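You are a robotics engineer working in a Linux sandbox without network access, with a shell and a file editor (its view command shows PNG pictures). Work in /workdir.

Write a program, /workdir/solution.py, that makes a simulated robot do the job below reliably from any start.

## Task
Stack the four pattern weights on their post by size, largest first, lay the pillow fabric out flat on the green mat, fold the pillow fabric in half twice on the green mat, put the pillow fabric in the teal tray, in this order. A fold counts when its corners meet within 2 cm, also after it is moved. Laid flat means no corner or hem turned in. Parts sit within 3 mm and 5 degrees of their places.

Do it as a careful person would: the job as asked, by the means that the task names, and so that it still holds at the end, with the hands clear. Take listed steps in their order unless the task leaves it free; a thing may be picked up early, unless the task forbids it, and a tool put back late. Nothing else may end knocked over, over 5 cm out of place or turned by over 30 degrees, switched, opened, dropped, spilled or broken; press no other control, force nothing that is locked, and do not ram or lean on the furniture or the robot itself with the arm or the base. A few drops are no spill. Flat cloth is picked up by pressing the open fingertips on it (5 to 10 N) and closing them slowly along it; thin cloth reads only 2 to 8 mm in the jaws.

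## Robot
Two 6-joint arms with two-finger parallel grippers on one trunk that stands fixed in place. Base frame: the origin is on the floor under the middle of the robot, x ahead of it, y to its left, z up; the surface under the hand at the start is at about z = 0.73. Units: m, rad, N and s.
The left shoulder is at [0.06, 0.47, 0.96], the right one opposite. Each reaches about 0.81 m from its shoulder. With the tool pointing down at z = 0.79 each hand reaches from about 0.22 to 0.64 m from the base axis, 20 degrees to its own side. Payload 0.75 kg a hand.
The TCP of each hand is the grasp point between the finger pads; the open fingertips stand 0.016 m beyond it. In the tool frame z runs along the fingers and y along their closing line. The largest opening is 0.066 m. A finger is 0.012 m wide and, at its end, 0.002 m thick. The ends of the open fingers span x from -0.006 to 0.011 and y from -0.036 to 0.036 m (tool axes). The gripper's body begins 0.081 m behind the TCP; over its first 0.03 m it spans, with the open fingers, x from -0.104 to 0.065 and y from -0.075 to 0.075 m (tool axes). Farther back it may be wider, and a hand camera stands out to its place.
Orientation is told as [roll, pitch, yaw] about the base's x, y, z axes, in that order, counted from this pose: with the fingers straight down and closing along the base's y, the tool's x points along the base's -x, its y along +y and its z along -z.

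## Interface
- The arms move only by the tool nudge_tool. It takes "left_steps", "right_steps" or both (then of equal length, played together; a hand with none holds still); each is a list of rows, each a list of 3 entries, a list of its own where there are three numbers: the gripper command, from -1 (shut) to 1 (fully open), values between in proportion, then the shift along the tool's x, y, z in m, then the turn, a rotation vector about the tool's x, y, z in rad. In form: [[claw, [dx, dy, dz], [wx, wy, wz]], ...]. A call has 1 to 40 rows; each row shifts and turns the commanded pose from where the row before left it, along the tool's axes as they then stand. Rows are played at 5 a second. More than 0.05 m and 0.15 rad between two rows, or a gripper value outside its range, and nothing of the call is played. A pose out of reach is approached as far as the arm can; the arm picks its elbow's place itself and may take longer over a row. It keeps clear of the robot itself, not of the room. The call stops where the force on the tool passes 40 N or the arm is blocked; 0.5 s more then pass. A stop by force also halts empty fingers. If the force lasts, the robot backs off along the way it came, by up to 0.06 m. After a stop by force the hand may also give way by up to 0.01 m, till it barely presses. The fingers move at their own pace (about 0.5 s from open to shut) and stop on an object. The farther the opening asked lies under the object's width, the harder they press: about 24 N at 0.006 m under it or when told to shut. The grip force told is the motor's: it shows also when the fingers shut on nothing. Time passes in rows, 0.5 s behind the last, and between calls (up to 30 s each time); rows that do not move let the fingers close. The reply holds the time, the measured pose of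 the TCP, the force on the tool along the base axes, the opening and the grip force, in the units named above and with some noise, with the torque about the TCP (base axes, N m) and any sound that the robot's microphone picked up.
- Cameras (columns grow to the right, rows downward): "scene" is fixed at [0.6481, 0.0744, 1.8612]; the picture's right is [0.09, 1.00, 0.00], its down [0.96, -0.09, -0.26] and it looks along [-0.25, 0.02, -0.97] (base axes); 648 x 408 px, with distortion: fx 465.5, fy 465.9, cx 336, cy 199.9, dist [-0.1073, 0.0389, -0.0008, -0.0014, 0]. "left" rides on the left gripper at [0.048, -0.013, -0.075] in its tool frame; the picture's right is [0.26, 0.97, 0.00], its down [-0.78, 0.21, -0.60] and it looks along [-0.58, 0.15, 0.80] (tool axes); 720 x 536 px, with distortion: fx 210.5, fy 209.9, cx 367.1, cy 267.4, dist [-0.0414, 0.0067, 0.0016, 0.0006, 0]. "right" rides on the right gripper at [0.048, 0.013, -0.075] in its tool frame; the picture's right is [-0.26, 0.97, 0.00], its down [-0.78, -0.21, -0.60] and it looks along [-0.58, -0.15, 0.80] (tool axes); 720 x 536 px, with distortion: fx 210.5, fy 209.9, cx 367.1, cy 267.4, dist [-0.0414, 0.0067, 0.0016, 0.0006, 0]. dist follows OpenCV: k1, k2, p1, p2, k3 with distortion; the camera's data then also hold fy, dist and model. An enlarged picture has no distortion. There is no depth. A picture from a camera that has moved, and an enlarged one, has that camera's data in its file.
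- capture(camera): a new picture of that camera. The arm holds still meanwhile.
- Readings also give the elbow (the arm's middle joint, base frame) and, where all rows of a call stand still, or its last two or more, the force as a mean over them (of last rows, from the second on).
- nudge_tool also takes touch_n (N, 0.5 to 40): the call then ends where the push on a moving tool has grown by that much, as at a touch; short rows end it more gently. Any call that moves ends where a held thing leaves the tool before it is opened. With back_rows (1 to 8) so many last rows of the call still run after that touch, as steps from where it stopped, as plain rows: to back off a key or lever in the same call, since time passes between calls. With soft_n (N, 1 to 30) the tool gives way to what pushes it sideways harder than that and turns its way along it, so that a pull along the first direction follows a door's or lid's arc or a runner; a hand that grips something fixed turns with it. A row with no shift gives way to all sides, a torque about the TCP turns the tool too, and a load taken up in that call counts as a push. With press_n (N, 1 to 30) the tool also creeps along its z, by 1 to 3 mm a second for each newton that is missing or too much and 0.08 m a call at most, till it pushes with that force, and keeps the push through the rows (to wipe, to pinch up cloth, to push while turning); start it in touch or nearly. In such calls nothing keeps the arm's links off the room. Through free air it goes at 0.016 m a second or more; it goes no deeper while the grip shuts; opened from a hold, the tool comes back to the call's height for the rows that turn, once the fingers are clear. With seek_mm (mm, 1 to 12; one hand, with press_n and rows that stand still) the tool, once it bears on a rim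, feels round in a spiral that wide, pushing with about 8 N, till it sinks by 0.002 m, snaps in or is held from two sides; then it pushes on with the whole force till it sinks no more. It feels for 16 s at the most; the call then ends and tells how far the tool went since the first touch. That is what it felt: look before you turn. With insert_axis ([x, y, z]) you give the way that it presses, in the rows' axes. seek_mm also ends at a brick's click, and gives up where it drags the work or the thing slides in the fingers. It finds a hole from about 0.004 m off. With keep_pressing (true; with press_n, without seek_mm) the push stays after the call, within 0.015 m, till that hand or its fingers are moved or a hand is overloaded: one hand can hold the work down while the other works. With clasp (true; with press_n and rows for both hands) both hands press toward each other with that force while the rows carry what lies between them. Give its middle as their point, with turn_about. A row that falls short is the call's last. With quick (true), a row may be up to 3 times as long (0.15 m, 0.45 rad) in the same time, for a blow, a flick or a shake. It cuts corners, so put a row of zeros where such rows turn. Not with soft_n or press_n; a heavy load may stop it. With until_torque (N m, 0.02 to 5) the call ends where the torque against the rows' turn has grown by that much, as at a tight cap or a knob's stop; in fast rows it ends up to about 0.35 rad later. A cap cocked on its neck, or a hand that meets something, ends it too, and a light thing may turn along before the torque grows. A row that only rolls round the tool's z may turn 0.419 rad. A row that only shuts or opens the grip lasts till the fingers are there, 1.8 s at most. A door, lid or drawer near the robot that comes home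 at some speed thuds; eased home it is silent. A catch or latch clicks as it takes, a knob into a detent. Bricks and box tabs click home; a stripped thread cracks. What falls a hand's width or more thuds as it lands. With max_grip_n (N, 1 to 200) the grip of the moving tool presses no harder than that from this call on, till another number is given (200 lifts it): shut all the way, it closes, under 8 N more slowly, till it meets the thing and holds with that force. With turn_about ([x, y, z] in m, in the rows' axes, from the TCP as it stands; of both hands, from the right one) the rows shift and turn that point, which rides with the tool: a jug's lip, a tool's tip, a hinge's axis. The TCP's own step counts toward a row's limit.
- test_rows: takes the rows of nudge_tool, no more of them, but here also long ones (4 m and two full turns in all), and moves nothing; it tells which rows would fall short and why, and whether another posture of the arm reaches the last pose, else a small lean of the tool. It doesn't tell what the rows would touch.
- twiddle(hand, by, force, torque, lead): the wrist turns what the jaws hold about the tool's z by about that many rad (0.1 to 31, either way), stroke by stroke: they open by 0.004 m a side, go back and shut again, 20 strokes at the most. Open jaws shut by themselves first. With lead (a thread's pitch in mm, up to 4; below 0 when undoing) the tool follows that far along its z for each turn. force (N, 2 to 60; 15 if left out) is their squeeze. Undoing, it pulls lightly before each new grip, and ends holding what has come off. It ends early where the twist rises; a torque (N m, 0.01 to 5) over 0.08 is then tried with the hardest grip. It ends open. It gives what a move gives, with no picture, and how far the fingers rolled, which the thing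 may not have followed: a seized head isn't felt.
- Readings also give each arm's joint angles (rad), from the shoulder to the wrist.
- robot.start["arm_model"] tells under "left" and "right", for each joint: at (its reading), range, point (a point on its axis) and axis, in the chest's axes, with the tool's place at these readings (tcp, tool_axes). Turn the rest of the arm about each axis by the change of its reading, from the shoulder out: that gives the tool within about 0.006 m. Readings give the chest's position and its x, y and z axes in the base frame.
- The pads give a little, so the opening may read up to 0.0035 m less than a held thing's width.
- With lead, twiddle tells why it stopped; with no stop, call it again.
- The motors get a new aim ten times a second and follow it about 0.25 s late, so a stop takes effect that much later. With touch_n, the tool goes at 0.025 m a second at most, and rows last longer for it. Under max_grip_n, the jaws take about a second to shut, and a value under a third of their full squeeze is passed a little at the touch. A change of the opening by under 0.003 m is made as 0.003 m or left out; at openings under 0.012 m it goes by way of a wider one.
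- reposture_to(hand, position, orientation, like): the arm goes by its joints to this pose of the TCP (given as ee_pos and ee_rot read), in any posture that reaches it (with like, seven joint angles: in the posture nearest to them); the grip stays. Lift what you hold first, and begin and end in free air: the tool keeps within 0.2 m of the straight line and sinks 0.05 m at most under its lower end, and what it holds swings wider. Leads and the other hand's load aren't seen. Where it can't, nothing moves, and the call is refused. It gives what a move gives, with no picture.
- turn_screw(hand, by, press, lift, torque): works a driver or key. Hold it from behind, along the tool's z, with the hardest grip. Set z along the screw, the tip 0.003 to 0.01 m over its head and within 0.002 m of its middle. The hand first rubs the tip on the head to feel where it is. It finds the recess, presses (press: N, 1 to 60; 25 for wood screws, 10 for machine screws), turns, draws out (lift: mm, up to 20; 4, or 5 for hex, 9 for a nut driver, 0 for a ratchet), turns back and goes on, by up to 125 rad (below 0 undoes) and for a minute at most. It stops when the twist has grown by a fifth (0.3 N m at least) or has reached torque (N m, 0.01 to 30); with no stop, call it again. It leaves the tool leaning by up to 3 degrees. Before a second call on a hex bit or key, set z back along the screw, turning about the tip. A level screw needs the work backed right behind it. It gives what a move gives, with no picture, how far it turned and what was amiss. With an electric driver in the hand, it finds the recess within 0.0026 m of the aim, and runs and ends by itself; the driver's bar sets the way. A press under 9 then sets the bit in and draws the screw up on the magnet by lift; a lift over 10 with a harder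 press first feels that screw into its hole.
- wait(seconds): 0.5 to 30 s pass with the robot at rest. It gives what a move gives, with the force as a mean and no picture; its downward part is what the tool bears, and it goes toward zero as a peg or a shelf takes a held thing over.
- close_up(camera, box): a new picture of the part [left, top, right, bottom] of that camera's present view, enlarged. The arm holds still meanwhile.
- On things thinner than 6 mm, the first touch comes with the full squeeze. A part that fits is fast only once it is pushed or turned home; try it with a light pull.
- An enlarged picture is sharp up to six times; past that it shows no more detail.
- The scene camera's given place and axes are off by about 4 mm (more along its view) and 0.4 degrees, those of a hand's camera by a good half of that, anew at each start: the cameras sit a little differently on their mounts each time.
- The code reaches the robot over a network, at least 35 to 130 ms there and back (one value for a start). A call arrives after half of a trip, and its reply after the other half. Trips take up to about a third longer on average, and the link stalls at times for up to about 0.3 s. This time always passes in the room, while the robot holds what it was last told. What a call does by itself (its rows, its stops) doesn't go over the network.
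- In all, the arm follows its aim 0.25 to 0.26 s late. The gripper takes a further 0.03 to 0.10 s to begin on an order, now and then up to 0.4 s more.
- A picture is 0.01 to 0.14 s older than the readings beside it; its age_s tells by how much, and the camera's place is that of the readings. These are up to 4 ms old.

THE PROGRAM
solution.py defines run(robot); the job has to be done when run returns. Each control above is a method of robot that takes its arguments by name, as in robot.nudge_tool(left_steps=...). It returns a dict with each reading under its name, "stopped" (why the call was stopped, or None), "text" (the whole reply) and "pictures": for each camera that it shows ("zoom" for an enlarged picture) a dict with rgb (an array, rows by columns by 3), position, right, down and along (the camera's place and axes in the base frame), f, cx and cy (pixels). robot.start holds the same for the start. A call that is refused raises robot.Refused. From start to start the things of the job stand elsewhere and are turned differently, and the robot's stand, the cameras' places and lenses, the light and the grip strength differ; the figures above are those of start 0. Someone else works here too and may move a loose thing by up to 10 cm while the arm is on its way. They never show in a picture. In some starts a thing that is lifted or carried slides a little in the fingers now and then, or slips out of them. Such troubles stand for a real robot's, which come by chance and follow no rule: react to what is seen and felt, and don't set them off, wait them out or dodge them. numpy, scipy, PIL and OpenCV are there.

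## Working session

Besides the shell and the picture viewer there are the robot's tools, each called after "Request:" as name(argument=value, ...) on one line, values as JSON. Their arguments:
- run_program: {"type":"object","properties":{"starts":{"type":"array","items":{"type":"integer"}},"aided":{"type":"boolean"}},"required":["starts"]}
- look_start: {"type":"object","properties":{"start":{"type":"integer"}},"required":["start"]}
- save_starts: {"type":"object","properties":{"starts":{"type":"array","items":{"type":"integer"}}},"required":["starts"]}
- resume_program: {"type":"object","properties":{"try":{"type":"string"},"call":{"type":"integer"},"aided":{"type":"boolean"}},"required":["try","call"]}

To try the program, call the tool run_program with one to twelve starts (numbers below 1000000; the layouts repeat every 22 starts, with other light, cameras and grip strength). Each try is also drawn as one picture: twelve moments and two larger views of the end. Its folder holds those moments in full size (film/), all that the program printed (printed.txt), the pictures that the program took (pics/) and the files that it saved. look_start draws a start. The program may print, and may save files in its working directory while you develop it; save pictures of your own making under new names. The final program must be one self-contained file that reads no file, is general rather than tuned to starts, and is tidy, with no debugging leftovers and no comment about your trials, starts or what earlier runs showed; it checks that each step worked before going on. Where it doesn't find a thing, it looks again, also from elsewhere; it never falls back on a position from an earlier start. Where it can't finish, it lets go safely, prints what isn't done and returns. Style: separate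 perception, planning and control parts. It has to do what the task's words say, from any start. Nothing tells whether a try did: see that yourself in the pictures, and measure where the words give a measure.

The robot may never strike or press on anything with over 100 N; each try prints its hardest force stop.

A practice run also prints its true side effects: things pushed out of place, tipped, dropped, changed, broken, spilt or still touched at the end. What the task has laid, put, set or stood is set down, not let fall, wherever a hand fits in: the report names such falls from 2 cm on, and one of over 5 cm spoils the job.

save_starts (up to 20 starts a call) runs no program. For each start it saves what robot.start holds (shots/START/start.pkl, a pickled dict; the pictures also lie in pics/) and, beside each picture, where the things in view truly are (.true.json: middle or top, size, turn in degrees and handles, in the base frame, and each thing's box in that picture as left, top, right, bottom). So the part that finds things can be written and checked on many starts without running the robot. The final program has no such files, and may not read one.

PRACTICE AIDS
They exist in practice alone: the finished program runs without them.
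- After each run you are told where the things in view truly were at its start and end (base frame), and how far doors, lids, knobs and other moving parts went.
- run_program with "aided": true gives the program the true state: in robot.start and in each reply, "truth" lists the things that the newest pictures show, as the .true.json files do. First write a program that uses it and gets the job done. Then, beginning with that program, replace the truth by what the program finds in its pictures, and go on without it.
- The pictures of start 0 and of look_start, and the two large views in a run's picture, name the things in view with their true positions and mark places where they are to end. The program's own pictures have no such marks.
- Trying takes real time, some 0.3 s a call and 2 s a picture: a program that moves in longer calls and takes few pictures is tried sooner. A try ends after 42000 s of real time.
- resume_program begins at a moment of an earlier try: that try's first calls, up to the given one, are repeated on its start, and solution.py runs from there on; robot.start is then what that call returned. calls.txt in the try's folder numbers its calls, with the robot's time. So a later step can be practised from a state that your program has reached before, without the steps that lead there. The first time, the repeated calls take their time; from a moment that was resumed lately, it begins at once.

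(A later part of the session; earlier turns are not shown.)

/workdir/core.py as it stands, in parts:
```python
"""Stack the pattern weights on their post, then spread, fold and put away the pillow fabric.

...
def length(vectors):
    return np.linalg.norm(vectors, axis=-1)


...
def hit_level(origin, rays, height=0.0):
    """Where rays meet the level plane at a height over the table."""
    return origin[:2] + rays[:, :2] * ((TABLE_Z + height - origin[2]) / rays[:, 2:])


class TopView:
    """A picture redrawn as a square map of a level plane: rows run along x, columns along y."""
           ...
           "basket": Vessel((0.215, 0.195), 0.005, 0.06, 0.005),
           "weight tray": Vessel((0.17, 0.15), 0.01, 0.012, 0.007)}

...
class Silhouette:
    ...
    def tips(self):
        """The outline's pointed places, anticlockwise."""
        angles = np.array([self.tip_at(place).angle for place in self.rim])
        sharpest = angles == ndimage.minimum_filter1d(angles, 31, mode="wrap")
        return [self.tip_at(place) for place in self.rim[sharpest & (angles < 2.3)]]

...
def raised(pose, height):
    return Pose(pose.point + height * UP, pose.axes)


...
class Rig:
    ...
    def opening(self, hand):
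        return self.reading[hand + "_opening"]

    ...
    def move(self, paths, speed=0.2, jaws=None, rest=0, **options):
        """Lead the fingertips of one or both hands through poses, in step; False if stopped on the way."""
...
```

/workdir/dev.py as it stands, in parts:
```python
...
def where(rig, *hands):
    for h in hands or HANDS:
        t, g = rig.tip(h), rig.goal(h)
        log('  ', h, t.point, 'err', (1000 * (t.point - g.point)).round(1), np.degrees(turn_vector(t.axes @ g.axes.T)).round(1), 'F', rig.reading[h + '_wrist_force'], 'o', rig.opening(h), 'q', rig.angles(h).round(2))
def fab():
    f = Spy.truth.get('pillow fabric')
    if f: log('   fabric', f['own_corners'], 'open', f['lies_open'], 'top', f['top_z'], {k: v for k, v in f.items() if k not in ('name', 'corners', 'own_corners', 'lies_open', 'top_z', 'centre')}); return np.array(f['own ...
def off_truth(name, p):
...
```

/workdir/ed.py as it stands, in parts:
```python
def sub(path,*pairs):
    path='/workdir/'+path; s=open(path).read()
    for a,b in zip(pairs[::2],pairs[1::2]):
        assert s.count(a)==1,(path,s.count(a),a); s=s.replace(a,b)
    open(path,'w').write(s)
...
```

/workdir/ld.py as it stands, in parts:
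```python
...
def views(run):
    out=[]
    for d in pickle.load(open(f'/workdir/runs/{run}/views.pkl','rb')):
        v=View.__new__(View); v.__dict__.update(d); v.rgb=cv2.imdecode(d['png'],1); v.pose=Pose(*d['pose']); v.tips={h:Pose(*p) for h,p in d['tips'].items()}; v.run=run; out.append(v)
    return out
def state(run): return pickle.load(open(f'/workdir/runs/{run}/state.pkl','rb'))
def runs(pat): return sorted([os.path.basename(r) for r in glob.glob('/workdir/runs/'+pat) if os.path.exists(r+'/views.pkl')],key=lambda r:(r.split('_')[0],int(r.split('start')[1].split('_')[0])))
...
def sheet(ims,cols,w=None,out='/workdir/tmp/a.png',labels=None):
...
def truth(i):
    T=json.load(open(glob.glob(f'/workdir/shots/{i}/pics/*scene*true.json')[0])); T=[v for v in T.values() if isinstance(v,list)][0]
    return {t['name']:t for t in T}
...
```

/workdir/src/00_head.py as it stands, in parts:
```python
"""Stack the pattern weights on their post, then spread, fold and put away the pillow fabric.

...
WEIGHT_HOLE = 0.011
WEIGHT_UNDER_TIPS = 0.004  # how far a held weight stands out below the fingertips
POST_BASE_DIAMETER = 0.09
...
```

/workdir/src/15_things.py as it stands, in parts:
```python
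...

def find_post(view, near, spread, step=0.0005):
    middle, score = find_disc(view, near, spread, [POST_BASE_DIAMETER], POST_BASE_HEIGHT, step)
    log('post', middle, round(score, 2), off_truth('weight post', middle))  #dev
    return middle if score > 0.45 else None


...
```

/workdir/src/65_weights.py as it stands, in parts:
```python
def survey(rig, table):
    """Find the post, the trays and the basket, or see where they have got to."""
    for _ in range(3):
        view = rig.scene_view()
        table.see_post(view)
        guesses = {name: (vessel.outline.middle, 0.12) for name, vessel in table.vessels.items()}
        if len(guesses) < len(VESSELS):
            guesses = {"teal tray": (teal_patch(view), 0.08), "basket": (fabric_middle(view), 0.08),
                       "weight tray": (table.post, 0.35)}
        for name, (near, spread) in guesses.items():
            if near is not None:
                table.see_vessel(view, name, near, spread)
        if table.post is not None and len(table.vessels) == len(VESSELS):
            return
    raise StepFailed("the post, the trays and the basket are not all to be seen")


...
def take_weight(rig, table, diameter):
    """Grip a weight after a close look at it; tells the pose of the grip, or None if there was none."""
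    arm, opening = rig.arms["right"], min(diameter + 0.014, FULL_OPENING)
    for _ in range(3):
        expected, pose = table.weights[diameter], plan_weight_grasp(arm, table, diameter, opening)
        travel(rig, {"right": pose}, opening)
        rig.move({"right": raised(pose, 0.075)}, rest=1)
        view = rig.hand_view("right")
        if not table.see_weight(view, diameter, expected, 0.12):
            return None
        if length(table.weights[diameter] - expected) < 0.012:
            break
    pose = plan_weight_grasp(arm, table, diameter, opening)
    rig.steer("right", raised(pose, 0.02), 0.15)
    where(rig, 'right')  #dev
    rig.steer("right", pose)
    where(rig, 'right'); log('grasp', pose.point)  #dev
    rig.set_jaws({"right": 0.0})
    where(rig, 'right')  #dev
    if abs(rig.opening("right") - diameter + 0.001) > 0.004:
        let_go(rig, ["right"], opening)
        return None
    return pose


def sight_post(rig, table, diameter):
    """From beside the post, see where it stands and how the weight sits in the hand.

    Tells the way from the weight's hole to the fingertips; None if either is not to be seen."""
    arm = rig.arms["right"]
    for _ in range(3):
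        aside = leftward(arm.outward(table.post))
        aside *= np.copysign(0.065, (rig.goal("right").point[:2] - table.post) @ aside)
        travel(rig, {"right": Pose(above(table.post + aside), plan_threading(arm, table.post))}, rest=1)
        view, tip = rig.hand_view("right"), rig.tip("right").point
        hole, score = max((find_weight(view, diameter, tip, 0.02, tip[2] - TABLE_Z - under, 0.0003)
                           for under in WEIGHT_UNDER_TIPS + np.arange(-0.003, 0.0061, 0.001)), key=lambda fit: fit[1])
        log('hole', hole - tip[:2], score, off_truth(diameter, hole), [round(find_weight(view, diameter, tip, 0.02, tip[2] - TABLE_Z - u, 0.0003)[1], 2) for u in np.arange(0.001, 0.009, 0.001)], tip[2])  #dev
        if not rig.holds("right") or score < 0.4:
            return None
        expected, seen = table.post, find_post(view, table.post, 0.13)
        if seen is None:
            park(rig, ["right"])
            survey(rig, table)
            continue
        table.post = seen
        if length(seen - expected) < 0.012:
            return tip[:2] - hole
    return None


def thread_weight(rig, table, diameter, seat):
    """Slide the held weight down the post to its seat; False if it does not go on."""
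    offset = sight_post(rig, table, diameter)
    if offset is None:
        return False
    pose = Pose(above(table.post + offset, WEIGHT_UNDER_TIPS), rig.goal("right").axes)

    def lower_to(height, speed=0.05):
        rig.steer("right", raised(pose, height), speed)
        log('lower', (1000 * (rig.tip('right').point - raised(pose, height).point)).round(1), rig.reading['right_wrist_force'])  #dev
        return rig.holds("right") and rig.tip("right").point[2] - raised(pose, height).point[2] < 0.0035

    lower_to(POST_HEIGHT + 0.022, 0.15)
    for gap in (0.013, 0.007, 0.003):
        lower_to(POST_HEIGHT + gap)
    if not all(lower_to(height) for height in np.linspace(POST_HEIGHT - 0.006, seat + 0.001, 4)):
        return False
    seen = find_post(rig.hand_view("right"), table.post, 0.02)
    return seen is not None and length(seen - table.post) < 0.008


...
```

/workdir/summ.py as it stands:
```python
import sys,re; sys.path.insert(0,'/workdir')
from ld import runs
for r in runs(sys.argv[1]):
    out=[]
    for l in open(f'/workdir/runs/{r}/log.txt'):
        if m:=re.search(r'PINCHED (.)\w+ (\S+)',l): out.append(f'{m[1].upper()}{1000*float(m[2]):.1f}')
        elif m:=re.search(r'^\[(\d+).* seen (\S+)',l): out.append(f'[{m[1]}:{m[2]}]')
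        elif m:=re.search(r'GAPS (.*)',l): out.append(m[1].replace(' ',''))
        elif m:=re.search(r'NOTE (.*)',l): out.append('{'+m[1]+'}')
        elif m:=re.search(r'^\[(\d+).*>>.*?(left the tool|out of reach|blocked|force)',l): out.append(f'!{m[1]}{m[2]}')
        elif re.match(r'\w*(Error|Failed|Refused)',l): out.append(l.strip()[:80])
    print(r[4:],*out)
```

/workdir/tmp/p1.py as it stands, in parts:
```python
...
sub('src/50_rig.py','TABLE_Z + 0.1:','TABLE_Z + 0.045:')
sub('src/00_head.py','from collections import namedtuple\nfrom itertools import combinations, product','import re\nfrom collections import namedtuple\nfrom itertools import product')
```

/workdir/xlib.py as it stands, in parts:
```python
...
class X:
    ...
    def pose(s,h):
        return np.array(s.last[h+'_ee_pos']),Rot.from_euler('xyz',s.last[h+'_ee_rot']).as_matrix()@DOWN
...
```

View /workdir/tmp/a.png

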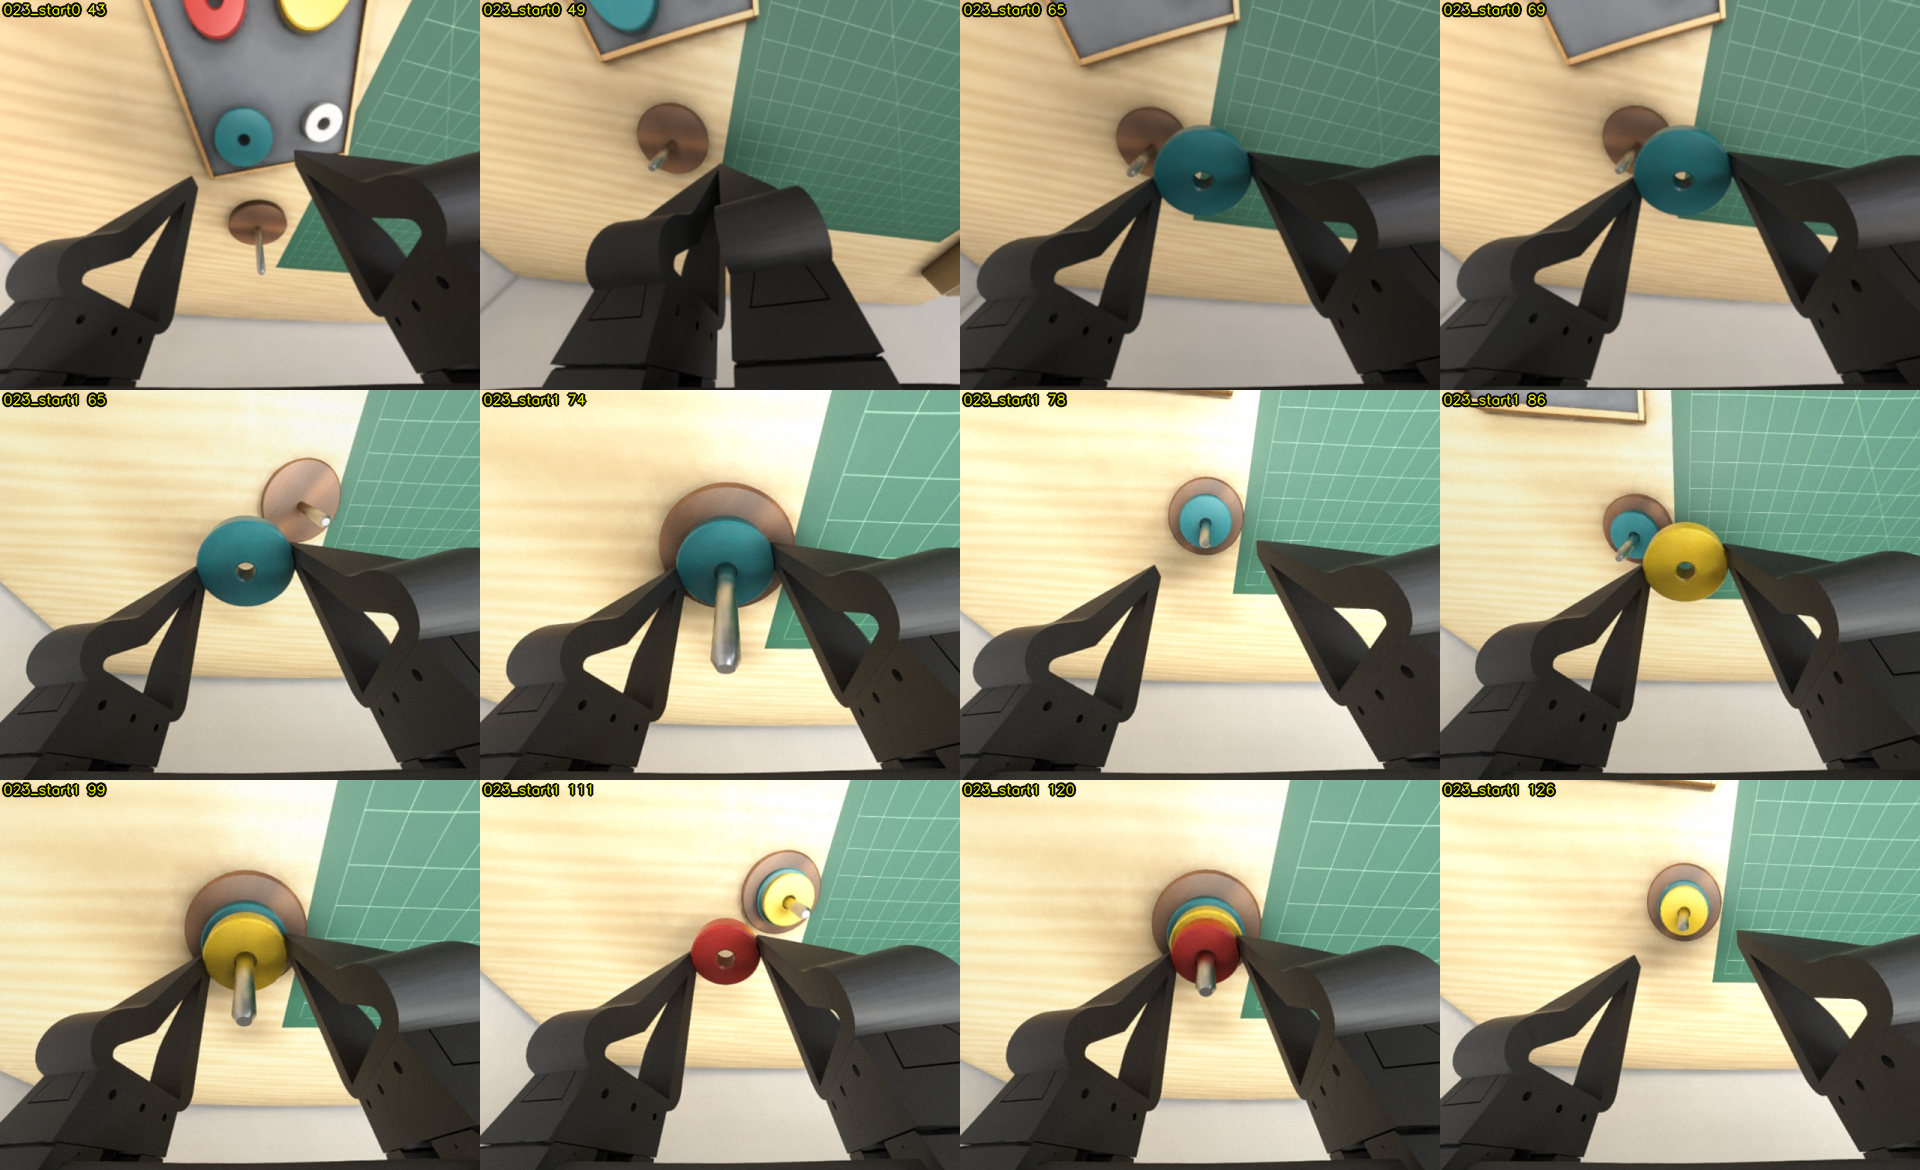

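```bash
cd /workdir; for s in 0 1 6 10 11 16; do echo == $s; grep -A1 -E "\] grasp" runs/023_start$s/log.txt | grep right | cut -c1-150 | head -7; done; grep -h lower runs/023_start{6,10,11,16}/log.txt | head -64 | awk '{$1=$2=$3=$4=""; printf "%s |", $0; if (NR%8==0) print ""}' | sed 's/  */ /g'; python3 - <<'E'
from ld import *
for r in ('023_start0','023_start1','023_start6'):
    S=state(r)['states']
    for n in (46,47,48,63,64):
        d=pickle.loads(S[n])['reading']; print(r,n,d['right_opening'],d['right_gripper_force'],d.get('sound'))
E
```

```text
== 0
[46 44s 62r]    right [ 0.4198 -0.2922  0.7412] err [ 0.7 -1.4 -1.5] [-0.3  0.  -0.4] F [1.5, -0.8, 7.5] o 0.0575 q [ 0.44  0.57  1.84 -0.    0.77 -0.
[63 65s 84r]    right [ 0.4217 -0.2899  0.7391] err [ 1.  -1.1 -2.3] [-0.2  0.2 -0.1] F [1.2, 0.7, 7.5] o 0.0575 q [ 0.44  0.58  1.82  0.    0.78 -0.0
[90 107s 133r]    right [ 0.4199 -0.2937  0.74  ] err [-1.5 -1.5 -3.6] [-0.1  0.3 -0.4] F [-2.8, -2.6, 0.7] o 0.0568 q [ 0.44  0.57  1.84  0.01  0.77 
[117 148s 184r]    right [ 0.4225 -0.2929  0.7408] err [-0.1 -0.3 -2.5] [-0.1  0.   0.1] F [0.3, -0.4, 5.7] o 0.0556 q [ 0.44  0.58  1.83  0.    0.77 
[144 190s 233r]    right [ 0.4197 -0.2958  0.7386] err [-1.8 -0.7 -4.3] [-0.4  0.3 -0.1] F [-2.1, -0.2, 4.8] o 0.0558 q [ 0.43  0.58  1.84 -0.    0.77
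[171 231s 283r]    right [ 0.4195 -0.2991  0.7392] err [ 0.3 -1.5 -3.6] [-0.3  0.1 -0.1] F [0.4, 0.2, 5.3] o 0.0558 q [ 0.43  0.57  1.85 -0.    0.76 -
== 1
[46 46s 70r]    right [ 0.4108 -0.417   0.7412] err [-1.7  0.3 -1.8] [-0.   0.3  0.1] F [-1.1, -0.4, 5.4] o 0.0561 q [ 0.15  0.46  2.06  0.    0.65 -0
[63 68s 92r]    right [ 0.4081 -0.4184  0.7384] err [-2.   0.1 -1.4] [-0.1  0.4  0. ] F [0.9, 1.8, 5.7] o 0.0558 q [ 0.15  0.47  2.07 -0.    0.64 -0.1
[84 91s 115r]    right [ 0.3226 -0.344   0.7384] err [-0.5 -1.2 -0.9] [0.2 0.2 0.3] F [1.5, 1.3, 8.4] o 0.049 q [ 0.45  0.35  2.31  0.02  0.51 -0.16]
[109 120s 146r]    right [ 0.3373 -0.4323  0.7413] err [ 3.1 -2.4 -0.2] [ 0. -0.  0.] F [0.9, -1.7, 10.3] o 0.0411 q [ 0.14  0.32  2.36 -0.    0.49 -0
[135 153s 182r]    right [ 0.3364 -0.4292  0.7389] err [ 0.5 -1.4 -1.1] [-0.1  0.2  0.5] F [-0.7, -0.1, 3.1] o 0.0405 q [ 0.16  0.33  2.36 -0.    0.49
[161 185s 219r]    right [ 0.336  -0.4295  0.7394] err [-0.  -0.2 -0.6] [-0.   0.2  0.2] F [-1.3, -0.4, 3.5] o 0.0401 q [ 0.16  0.33  2.36 -0.    0.49
[187 217s 257r]    right [ 0.3331 -0.4322  0.7413] err [ 0.3 -0.5  1.4] [-0.1  0.1  0.2] F [0.5, -0.4, 6.5] o 0.0405 q [ 0.15  0.31  2.38 -0.    0.49 
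== 6
[46 44s 65r]    right [ 0.416  -0.4419  0.7405] err [-0.5 -0.1 -0.9] [-0.1  0.   0.3] F [-1.5, 0.8, 4.3] o 0.057 q [ 0.12  0.47  2.06 -0.1   0.64 -0.2
[67 64s 88r]    right [ 0.3288 -0.3689  0.7406] err [ 0.5 -0.4 -0.6] [-0.  0. -0.] F [-1.3, 0.5, 3.8] o 0.0496 q [ 0.4   0.34  2.33 -0.09  0.5  -0.04]
[88 84s 108r]    right [ 0.3244 -0.4526  0.741 ] err [ 1.6 -0.3 -0.3] [-0.1  0.1  0. ] F [0.0, -0.7, 3.0] o 0.0403 q [ 0.11  0.29  2.41 -0.1   0.46 -0
[114 115s 141r]    right [ 0.3236 -0.4525  0.7398] err [-1.3 -0.8 -0.9] [-0. -0. -0.] F [-0.2, -0.6, 5.2] o 0.04 q [ 0.11  0.3   2.42 -0.1   0.45 -0.6
[140 145s 175r]    right [ 0.3231 -0.4532  0.7394] err [-1.3  1.   1.1] [-0.1  0.2  0.1] F [-0.8, -0.3, 2.8] o 0.04 q [ 0.11  0.3   2.42 -0.1   0.45 -
[166 175s 210r]    right [ 0.3217 -0.454   0.7395] err [-1.3 -1.6  0.9] [-0.1  0.2  0.1] F [0.7, 0.3, 2.4] o 0.04 q [ 0.11  0.29  2.42 -0.1   0.45 -0.
[192 206s 244r]    right [ 0.3238 -0.4554  0.7389] err [-0.2 -1.5 -0.1] [0.  0.1 0.2] F [-0.2, -0.3, 3.1] o 0.0407 q [ 0.1   0.3   2.42 -0.1   0.45 -0
== 10
[46 46s 66r]    right [ 0.4675 -0.3872  0.741 ] err [-2.6 -1.6 -2.9] [-0.3  0.3 -0.1] F [-5.0, -0.8, 2.9] o 0.0556 q [ 0.21  0.61  1.76 -0.03  0.83 -0
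[67 68s 90r]    right [ 0.3666 -0.3303  0.7398] err [-0.  -0.1 -2.3] [-0.   0.1  0.1] F [2.4, -0.1, 9.1] o 0.0478 q [ 0.42  0.44  2.11 -0.02  0.65  0.
[94 110s 139r]    right [ 0.3663 -0.3324  0.7402] err [-0.4 -2.1 -0.4] [-0.1 -0.  -0.1] F [-1.1, 0.4, 5.9] o 0.0478 q [ 0.42  0.44  2.11 -0.02  0.64  
[121 152s 187r]    right [ 0.3662 -0.3337  0.7399] err [ 0.5 -0.5  0.2] [-0.2 -0.1 -0. ] F [-1.0, -0.7, 5.1] o 0.0478 q [ 0.42  0.44  2.12 -0.03  0.64
[148 195s 237r]    right [ 0.3656 -0.3374  0.7402] err [-1.3 -1.  -1.6] [-0.4  0.1 -0.2] F [0.9, 0.2, 4.0] o 0.0478 q [ 0.41  0.44  2.12 -0.03  0.64  
[175 237s 288r]    right [ 0.3665 -0.336   0.7408] err [-0.1  0.2  2.2] [-0.3 -0.2 -0.1] F [-3.9, -2.2, 2.4] o 0.0477 q [ 0.41  0.43  2.12 -0.03  0.64
[202 280s 335r]    right [ 0.3646 -0.3404  0.7397] err [-1.1 -1.1 -0.5] [-0.4 -0.2  0.2] F [0.2, -0.2, 6.0] o 0.0478 q [ 0.4   0.43  2.13 -0.03  0.63 
== 11
[46 46s 65r]    right [ 0.3912 -0.4452  0.7406] err [-0.4  0.5 -0.9] [0.  0.  0.1] F [-0.9, 0.2, 4.5] o 0.0554 q [ 0.06  0.43  2.13  0.07  0.67 -0.27]
[67 68s 88r]    right [ 0.2973 -0.3769  0.7396] err [-0.5  0.4  0.5] [ 0.  -0.  -0.3] F [0.8, 0.3, 6.2] o 0.049 q [ 0.35  0.29  2.43  0.07  0.51 -0.08
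[94 111s 137r]    right [ 0.2952 -0.3765  0.739 ] err [0.1 1.6 0.2] [ 0.2 -0.2 -0.5] F [1.8, -0.4, 6.6] o 0.0493 q [ 0.36  0.29  2.44  0.08  0.5  -0.2
[121 154s 187r]    right [ 0.2925 -0.3761  0.74  ] err [-0.2  0.7 -0. ] [ 0.2 -0.2 -0.2] F [1.1, 1.2, 6.3] o 0.0493 q [ 0.36  0.28  2.44  0.07  0.5  -
[148 196s 236r]    right [ 0.2936 -0.3708  0.7407] err [1.3 4.3 2.8] [ 0.1 -0.3 -0.6] F [-4.6, -1.5, 6.1] o 0.049 q [ 0.38  0.28  2.44  0.07  0.5  -0.
[175 239s 289r]    right [ 0.2872 -0.3716  0.7406] err [-0.8  3.   2.5] [ 0.2 -0.3 -0.1] F [0.2, 1.2, 8.1] o 0.0476 q [ 0.39  0.27  2.46  0.07  0.49 -
[202 284s 340r]    right [ 0.2871 -0.3725  0.7411] err [-0.2  1.   2.6] [ 0.1 -0.5 -0.1] F [1.7, 0.2, 4.7] o 0.0496 q [0.37 0.27 2.47 0.07 0.48 1.24]
== 16
[46 48s 70r]    right [ 0.4154 -0.4439  0.7405] err [-0.5 -0.9 -1. ] [-0.1  0.3 -0. ] F [-2.5, -0.2, 4.7] o 0.0571 q [ 0.09  0.44  2.11 -0.02  0.56 -0
[67 71s 93r]    right [ 0.3298 -0.3674  0.7397] err [ 0.2 -0.8 -0.8] [-0.1  0.2  0.1] F [-1.8, -0.6, 3.1] o 0.0491 q [ 0.39  0.32  2.37 -0.02  0.42  0
[94 115s 141r]    right [ 0.3335 -0.3675  0.7407] err [ 0.8 -0.1  1.8] [-0.1  0.2  0.3] F [-4.1, -1.0, 6.6] o 0.0491 q [ 0.39  0.32  2.35 -0.02  0.43 
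[121 158s 190r]    right [ 0.3262 -0.3714  0.7396] err [-2.5 -2.   0.5] [-0.2  0.3  0.3] F [-4.1, -1.5, 3.4] o 0.0481 q [ 0.38  0.32  2.38 -0.02  0.41
[148 203s 240r]    right [ 0.3295 -0.3722  0.7393] err [-0.1 -0.7  1.2] [-0.1  0.2  0.5] F [-1.9, -0.6, 4.0] o 0.0479 q [ 0.38  0.32  2.37 -0.02  0.41
[175 248s 295r]    right [ 0.3268 -0.3725  0.7409] err [-1.5 -1.   1.5] [-0.2  0.3  0.5] F [1.3, 1.4, 10.1] o 0.0479 q [ 0.38  0.31  2.38 -0.02  0.41 
[202 293s 345r]    right [ 0.325  -0.3739  0.7389] err [-2.  -1.6  2.3] [-0.2  0.3  0.5] F [-0.3, 0.2, 2.8] o 0.0479 q [ 0.38  0.31  2.39 -0.02  0.4  
 [-2.4 0.8 -4. ] [7.4, 2.1, -1.7] | [ 2.8 -2.2 1.2] [0.1, -0.3, 0.2] | [-1.7 -0.2 -0.8] [1.4, 0.6, -0.7] | [ 0.3 0.9 -0.8] [-6.3, -2.1, -1.7] | [0. 0.2 1.1] [1.5, 1.1, 0.2] | [-0.6 -0.3 0.4] [0.7, 0.3, -0.2] | [-0.9 -1.1 -0.2] [-0.8, -0.1, 1.2] | [-0.6 -0.5 0.9] [-4.1, -1.1, 3.0] |
 [-1.3 -2.3 -3.7] [5.0, 1.8, -1.4] | [-1.1 0.9 1.8] [-7.4, -2.3, -0.5] | [1. 1.1 0.5] [-0.1, 0.2, 1.0] | [-0.7 -0.2 -1.5] [0.7, 0.6, 0.3] | [-0. -0.2 0.4] [-0.2, 0.5, 0.1] | [ 0. -0.1 0.2] [1.1, 0.9, 0.8] | [-0.7 -0.3 0.1] [-2.1, -0.8, 0.6] | [ 0.5 -0.2 1.7] [-0.3, 0.3, 1.8] |
 [-1.5 1.5 -0.4] [3.9, 1.1, -0.1] | [ 1.8 -2.6 0.8] [1.2, 0.7, 0.5] | [-0.4 1.1 0.6] [1.9, 0.2, 1.5] | [-0.3 -0.4 -0.6] [1.8, 0.0, 1.7] | [0.1 0.2 0.7] [1.5, 0.2, 1.5] | [0.4 0.5 0.5] [1.3, 1.5, 0.0] | [-0.1 0.6 1.1] [1.3, 0.5, 1.6] | [-0. 0.4 1.7] [2.7, 1.5, 5.4] |
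 [ 1.1 -0.9 -0.2] [1.3, 1.1, 0.3] | [ 0.1 -1.1 -0.3] [0.5, 0.3, 0.9] | [ 0.1 -0.5 0.3] [1.6, 0.4, 1.5] | [-0.3 0.6 -0.7] [2.3, 0.0, 0.8] | [0.1 0.4 2.1] [2.4, 1.9, 1.8] | [ 0.3 0.4 -0.4] [1.8, 1.1, 1.4] | [0.2 0.3 1.4] [1.7, 1.8, 1.6] | [0.1 0.4 1. ] [3.1, 2.9, 1.7] |
 [-0.8 0.7 0.3] [-0.9, -0.9, 0.0] | [ 0.2 -1.1 0.9] [1.0, 0.9, 0.7] | [-0.7 -0.1 0.4] [0.7, 0.1, 1.6] | [-0.6 0.2 -1.6] [-0.8, -0.4, 0.1] | [0.7 0.8 0.2] [-0.1, 0.2, 1.5] | [0.7 0.6 1.7] [1.1, 2.0, 2.0] | [0.2 0.5 1. ] [2.3, 1.6, 1.5] | [-0.3 0.4 0.4] [-1.0, 1.0, 5.0] |
 [ 0.8 1.1 -0.1] [0.9, 0.3, 1.1] | [-0.5 -0.3 -0.1] [1.0, 0.6, 0.9] | [-0. -0.6 -0.7] [0.9, 0.0, 1.6] | [ 0. -0.3 -0.7] [0.0, 0.3, 1.1] | [0.2 0.3 1.1] [0.9, 0.0, 0.4] | [-0.3 0.4 -0. ] [1.6, 0.8, 0.7] | [-0.1 0.6 -0.3] [2.1, 0.5, 0.8] | [-1. 0.2 0.4] [0.6, -0.1, 5.3] |
 [-0.9 1.1 3.4] [0.9, 1.6, 1.3] | [ 0.9 -1.5 -0.4] [0.3, 1.2, 1.9] | [1. 0.6 0. ] [1.2, 1.0, 0.3] | [-0.5 0.4 -0.2] [1.1, 0.5, 1.2] | [ 0.4 0.4 -0.9] [1.1, 0.4, 1.0] | [0.3 0.6 0.7] [1.2, 1.9, 1.5] | [0.4 0.4 0.8] [0.9, 1.6, 1.3] | [-0. 0.5 -0. ] [0.1, -0.1, 2.8] |
 [-0.4 0.6 -0.1] [0.4, 1.1, 0.0] | [-0.2 -0.7 0.6] [1.3, 0.3, 1.0] | [ 0.3 -1.1 -0.1] [1.1, 0.0, 0.8] | [ 0.4 -0.1 0.3] [1.4, 0.0, 0.7] | [-0.2 1. 0.2] [1.1, 0.4, 0.0] | [ 0.5 0.3 -0.2] [1.0, 0.7, 1.2] | [ 0.2 -0.2 0.5] [1.8, 2.1, 1.7] | [0. 0.3 0.1] [-0.1, 0.3, 5.0] |
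023_start0 46 0.0575 23.8 None
023_start0 47 0.0 17.2 None
023_start0 48 0.0 17.2 None
023_start0 63 0.0575 23.7 None
023_start0 64 0.0575 23.8 None
023_start1 46 0.0561 32.8 None
023_start1 47 0.0 23.7 None
023_start1 48 0.0 23.3 None
023_start1 63 0.0558 33.2 None
023_start1 64 0.0558 32.9 None
023_start6 46 0.057 33.5 None
023_start6 47 0.057 33.3 None
023_start6 48 0.057 33.3 None
023_start6 63 0.0659 0.0 None
023_start6 64 0.0659 0.0 None
```

```bash
cd /workdir; python3 - <<'E'
from ed import *
sub('src/00_head.py','WEIGHT_UNDER_TIPS = 0.004 ','WEIGHT_UNDER_TIPS = 0.0025 ')
sub('src/15_things.py','def find_post(view, near, spread, step=0.0005):','def find_post(view, near, spread, step=0.0005, least_score=0.45):','return middle if score > 0.45 else None','return middle if score > least_score else None')
sub('src/65_weights.py','np.copysign(0.065,','np.copysign(0.105,','table.post, 0.02)\n','table.post, 0.02, least_score=0.2)\n',
'WEIGHT_UNDER_TIPS + np.arange(-0.003, 0.0061, 0.001)','WEIGHT_UNDER_TIPS + np.arange(-0.002, 0.0071, 0.001)',
'''    where(rig, 'right')  #dev
    if abs(rig.opening("right") - diameter + 0.001) > 0.004:''','''    where(rig, 'right')  #dev
    rig.move({"right": raised(pose, 0.02)}, speed=0.05)
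    if abs(rig.opening("right") - diameter + 0.001) > 0.004:''')
from ld import *
V=[v for v in views('022_start8') if v.kind=='scene_view']
print([(v.n,v.rgb.shape) for v in V])
ims=[]
for v in V[1:]:
    f=v.truth['pillow fabric']; t=TopView(v,f['centre'],0.25,0.0008); im=t.rgb.copy(); off=state('022_start8')['keep']['off']
    for k,c in enumerate(f['own_corners']):
        c=np.array(c)+off; p=hit_level(v.pose.point,(c-v.pose.point)[None])[0]
        q=tuple(int(x) for x in ((p-t.origin)/t.step)[::-1]); cv2.circle(im,q,3,(0,0,255),-1); cv2.putText(im,str(k),(q[0]+5,q[1]),0,0.7,(0,255,255),2)
    ims.append(im)
sheet(ims,3)
E
```

```text
[(191, (408, 648, 3)), (192, (411, 648, 3)), (214, (411, 648, 3)), (221, (411, 648, 3)), (237, (411, 648, 3)), (257, (411, 648, 3))]
```

View /workdir/tmp/a.png

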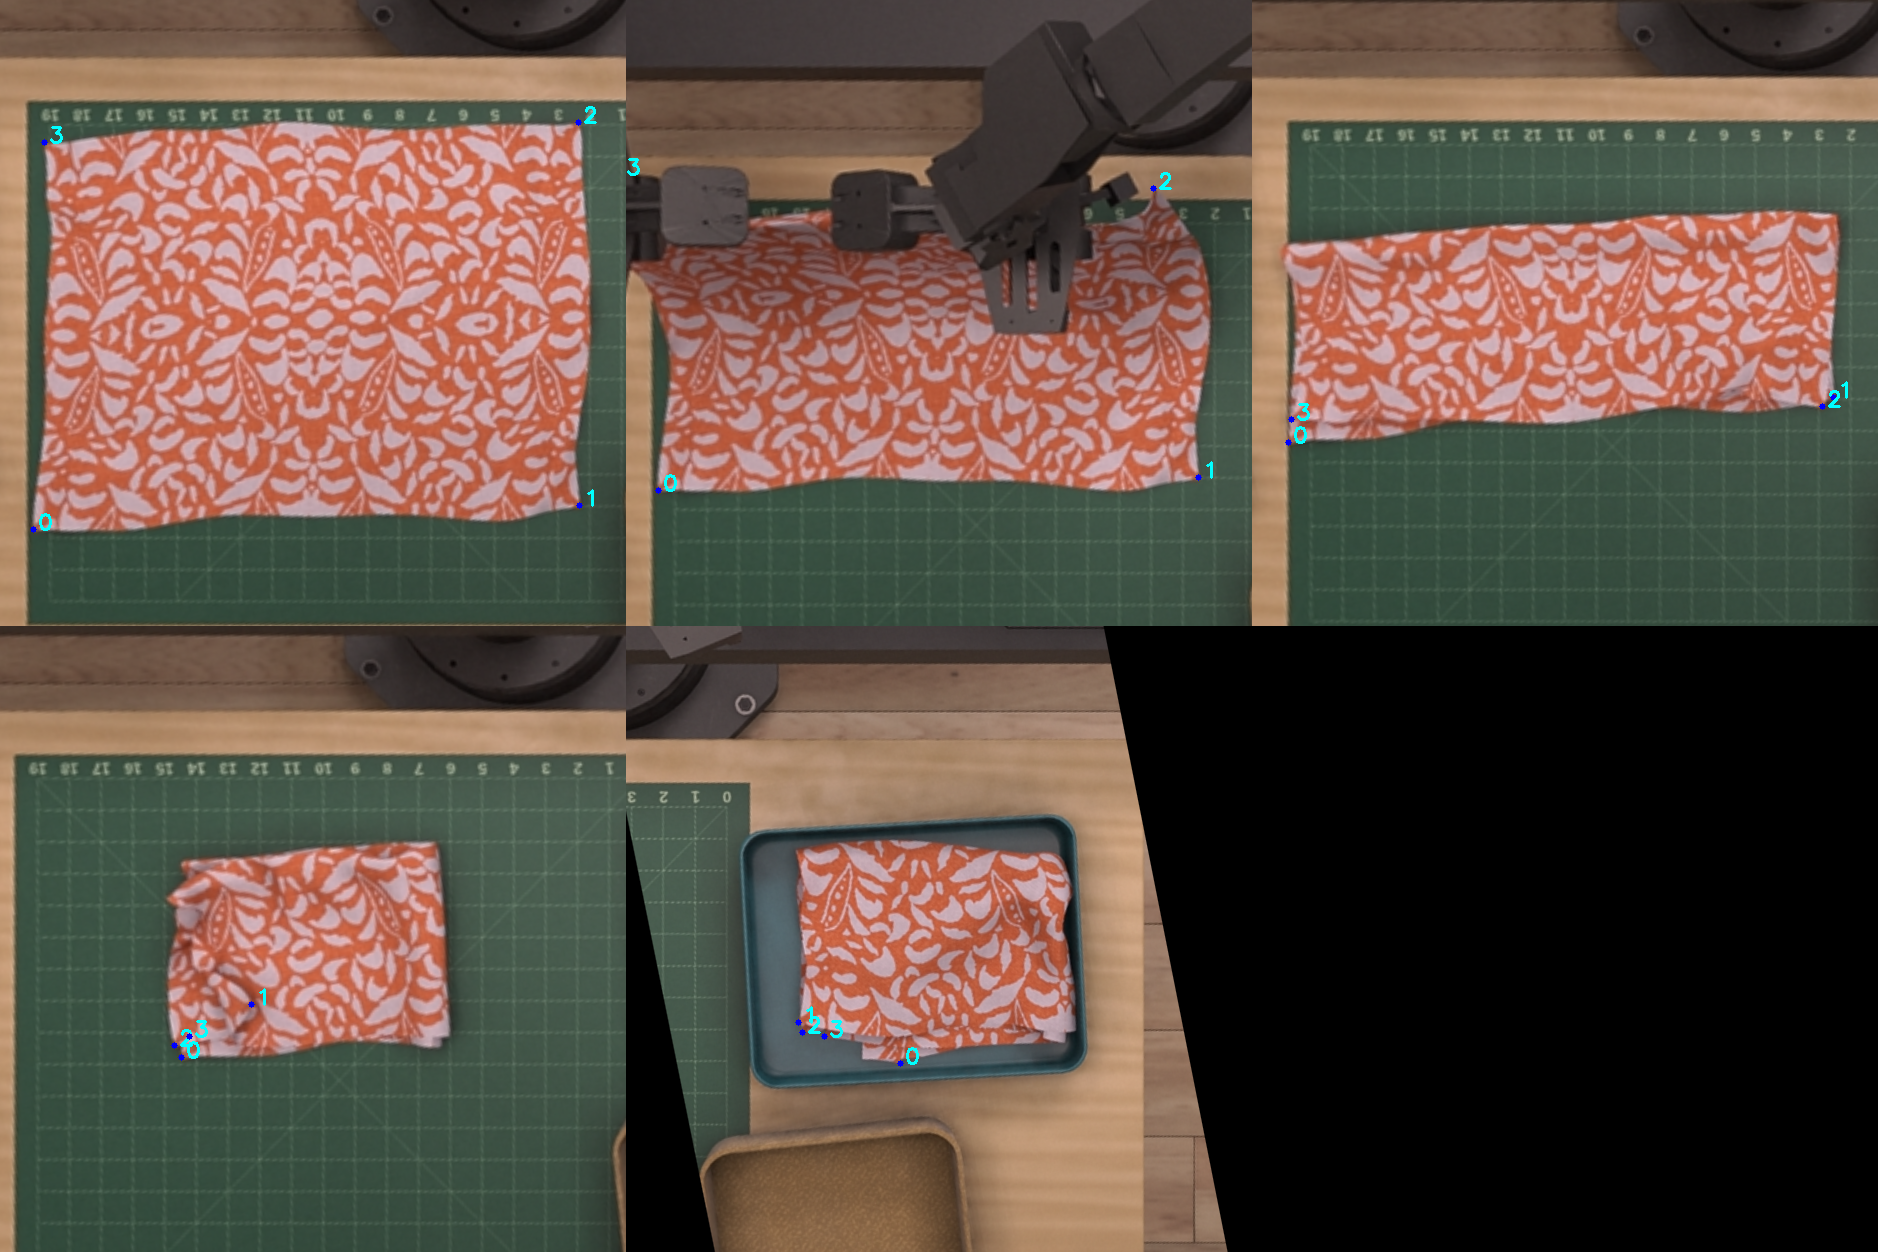

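```bash
cd /workdir; python3 - <<'E'
from ld import *
V=[v for v in views('022_start8') if v.kind=='hand_view']
sheet([v.rgb[60:460,110:630] for v in V],5,384,labels=[f'{v.n} {v.hand} z{1000*(v.tips[v.hand].point[2]-.73):.0f} o{1000*v.opening[v.hand]:.1f}' for v in V])
E
ls runs/018_start0; python3 summ.py '018*' | cut -c1-900; cat runs/018_start0/*.txt | grep -i -E "fell|fall|drop" | head
```

```text
calls.txt
film
film.png
log.txt
pics
printed.txt
solution.py
state.pkl
views.pkl
start0 {o8.1 F7.7} L2.3 [46:0.0211] {unreachable right [0.47 0.11]} AssertionError
start1 !41left the tool {o3.4 F4.6} !42left the tool L2.7 [47:0.0301] {unreachable right [0.56 0.08]} AssertionError
start2 {o3.7 F1.0} L3.7 [46:0.0397] {o5.1 F3.9} !52left the tool R3.7 {l2:60 r2:385} [63:0.0426] {o8.2 F22.6} L7.8 !71left the tool {l1:102 r3:329} [81:0.0324] [147,249,28,99,111,244]
start3 {o8.5 F16.3} L7.3 !44left the tool [47:0.0119] {unreachable right [0.72 0.42]} AssertionError
start4 !41left the tool {o3.2 F2.4} L2.9 [47:0.023] {unreachable right [0.64 0.33]} AssertionError
start5 {o7.9 F16.8} L6.1 !44left the tool [47:0.0227] !52left the tool {o3.6 F0.1} R3.6 {miss} !62left the tool {o4.3 F0.5} R4.0 {l0:423 r1:366} [74:0.0272] {o6.5 F14.8} !83left the tool L4.7 {miss} {o9.7 F8.2} L5.0 {l3:67 r3:389} [103:0.0422] [254,112,233,140,143,338]
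start7 !41left the tool {o3.2 F1.9} L2.9 [47:0.0447] {o3.0 F0.1} R2.9 {miss} {o3.0 F0.6} R3.0 {miss} !70left the tool {o3.0 F0.7} R3.0 {l2:80 r0:28} [82:0.0697] {o2.7 F1.3} L2.5 {l1:18 r0:27} [99:0.1344] [412,304,439,289,527,510] {o4.4 F6.6} !105left the tool R2.7 {miss} {o2.7 F1.5} R2.7 {o6.7 F18.6} !124left the tool L2.7 {miss} {o3.0 F1.6} L3.2 {l2:21 r3:12} !144left the tool [150:0.1325] [404,272,420,299,523,478] {o3.0 F1.4} R3.0 {o2.5 F0.9} L2.7 {l1:29 r0:13} [186:0.1283] [361,278,435,293,509,467] !191left the tool {o2.5 F0.4} R2.7 {o3.4 F0.0} L3.2 {l2:29 r3:19} [224:0.13] [391,276,412,287,514,466]
start8 {o7.8 F10.1} L2.3 !44left the tool [47:0.0339] !52left the tool {o2.3 F2.2} R2.3 {miss} {o3.5 F7.4} R3.5 {l2:82 r0:28} [73:0.0666] {o2.1 F32.6} L2.1 {miss} {o2.1 F32.9} L2.1 {l1:23 r0:27} [101:0.1093] [393,233,418,212,439,484] {o8.5 F4.9} !107left the tool R1.8 {o2.3 F12.9} L2.3 {l2:46 r3:20} [131:0.1319] [432,298,416,303,531,508] {o2.3 F2.0} R2.3 {o2.3 F1.9} L2.3 {l1:21 r0:16} [160:0.1328] [419,305,431,310,538,511] {o2.3 F17.9} !166left the tool R2.3 {o2.3 F12.8} L2.3 {l2:33 r3:22} [190:0.1346] [436,306,427,309,543,516]
start10 !41left the tool {o3.0 F30.8} L4.4 [47:0.0335] {o4.2 F2.4} R4.0 {miss} {o4.2 F1.8} R3.8 {miss} {o9.6 F9.2} !72left the tool R3.8 {l2:54 r0:40} [83:0.0506] {o3.2 F0.4} L3.2 {l3:351 r0:36} [99:0.0277] [230,108,164,205,195,80]
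start13 {o8.9 F8.7} L2.4 [46:0.0329] {o3.7 F3.9} R2.5 {miss} {o9.3 F13.2} R5.0 !63left the tool {l3:420 r3:41} [73:0.0239] {unreachable left [ 0.55 -0.3 ]} AssertionError
start16 {o4.3 F7.5} L3.2 [46:0.0394] {o3.0 F4.0} R2.1 {miss} {o3.6 F13.5} R3.6 {l2:71 r0:12} [71:0.0628] {o4.5 F0.0} L3.0 {miss} {o3.4 F4.1} !86left the tool L2.7 {l1:13 r0:14} [97:0.1313] [382,307,434,300,513,502] {o2.9 F4.1} R2.5 {o2.7 F0.3} L2.7 {l2:21 r3:21} !120left the tool [129:0.1331] [424,303,424,306,538,506] {o3.4 F1.0} R3.2 {miss} !149left the tool {o3.9 F0.4} R3.2 {o1.8 F32.9} L2.6 {l1:33 r0:16} [175:0.1322] [390,296,434,273,493,507] !180left the tool {o5.5 F0.2} R2.6 !188left the tool {o2.7 F0.4} L2.7 {l2:20 r3:21} [206:0.1348] [424,305,422,306,528,516]
start18 {o5.6 F8.5} !42left the tool L4.1 !47left the tool {o4.4 F1.2} L4.1 [53:0.042] {o3.3 F0.6} R3.0 {miss} {o4.1 F0.5} R4.1 {l2:79 r2:443} [78:0.0442] {o4.1 F0.0} L4.1 {miss} {o4.1 F1.0} L4.1 {l1:3 r1:350} [103:0.0561] [240,262,200,152,73,185]
```

View /workdir/tmp/a.png

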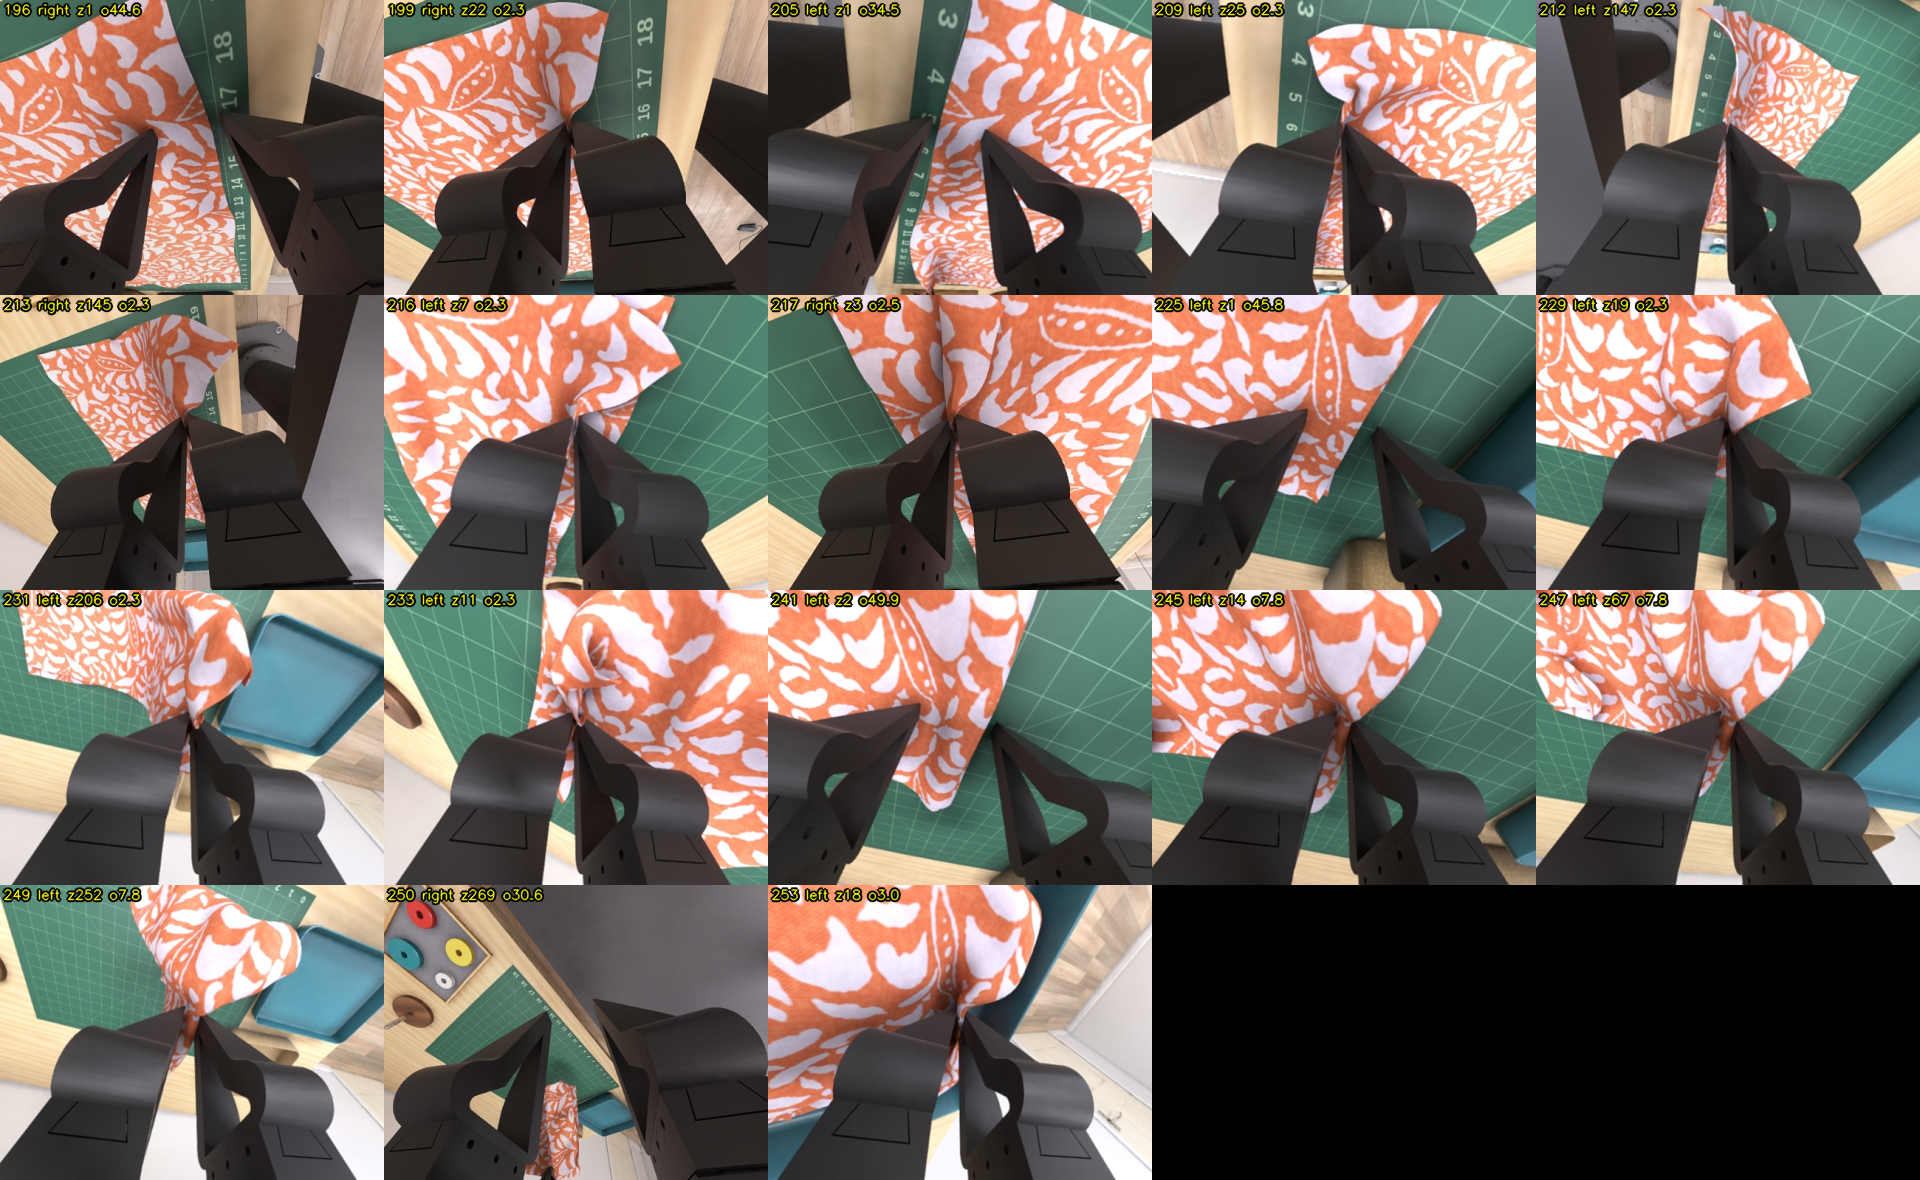

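```bash
cd /workdir; python3 - <<'E'
from ld import *
for r in runs('0*'):
    if int(r[:3])<10: continue
    try: V=pickle.load(open(f'runs/{r}/views.pkl','rb'))
    except Exception as e: continue
    last={}
    for v in V:
        for n,t in v.get('truth',{}).items():
            if 'centre' in t and n!='pillow fabric' and 'pattern weight' not in n.replace('weight tray',''):
                c=np.array(t['centre'])
                if n in last and length(c-last[n])>0.012: print(r,v['n'],n,last[n],c,'R',np.round(v['tips']['right'][0],2),'L',np.round(v['tips']['left'][0],2))
                last[n]=c
E
```

```text
015_start7 22 weight post [ 0.573 -0.366  0.772] [ 0.565 -0.458  0.772] R [ 0.5  -0.34  0.87] L [0.5  0.34 0.86]
015_start16 72 teal tray [0.37  0.356 0.75 ] [0.368 0.37  0.75 ] R [ 0.16 -0.22  1.  ] L [0.16 0.22 1.  ]
017_start1 19 weight post [ 0.565 -0.33   0.772] [ 0.54  -0.384  0.772] R [ 0.58 -0.24  0.86] L [0.58 0.24 0.86]
017_start1 20 weight post [ 0.54  -0.384  0.772] [ 0.531 -0.405  0.772] R [ 0.58 -0.24  0.86] L [0.58 0.24 0.86]
017_start6 22 weight post [ 0.544 -0.309  0.772] [ 0.606 -0.23   0.772] R [ 0.5  -0.34  0.86] L [0.5  0.34 0.86]
017_start6 100 weight post [ 0.606 -0.23   0.772] [ 0.661 -0.226  0.772] R [ 0.65 -0.23  0.75] L [0.64 0.11 0.74]
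```

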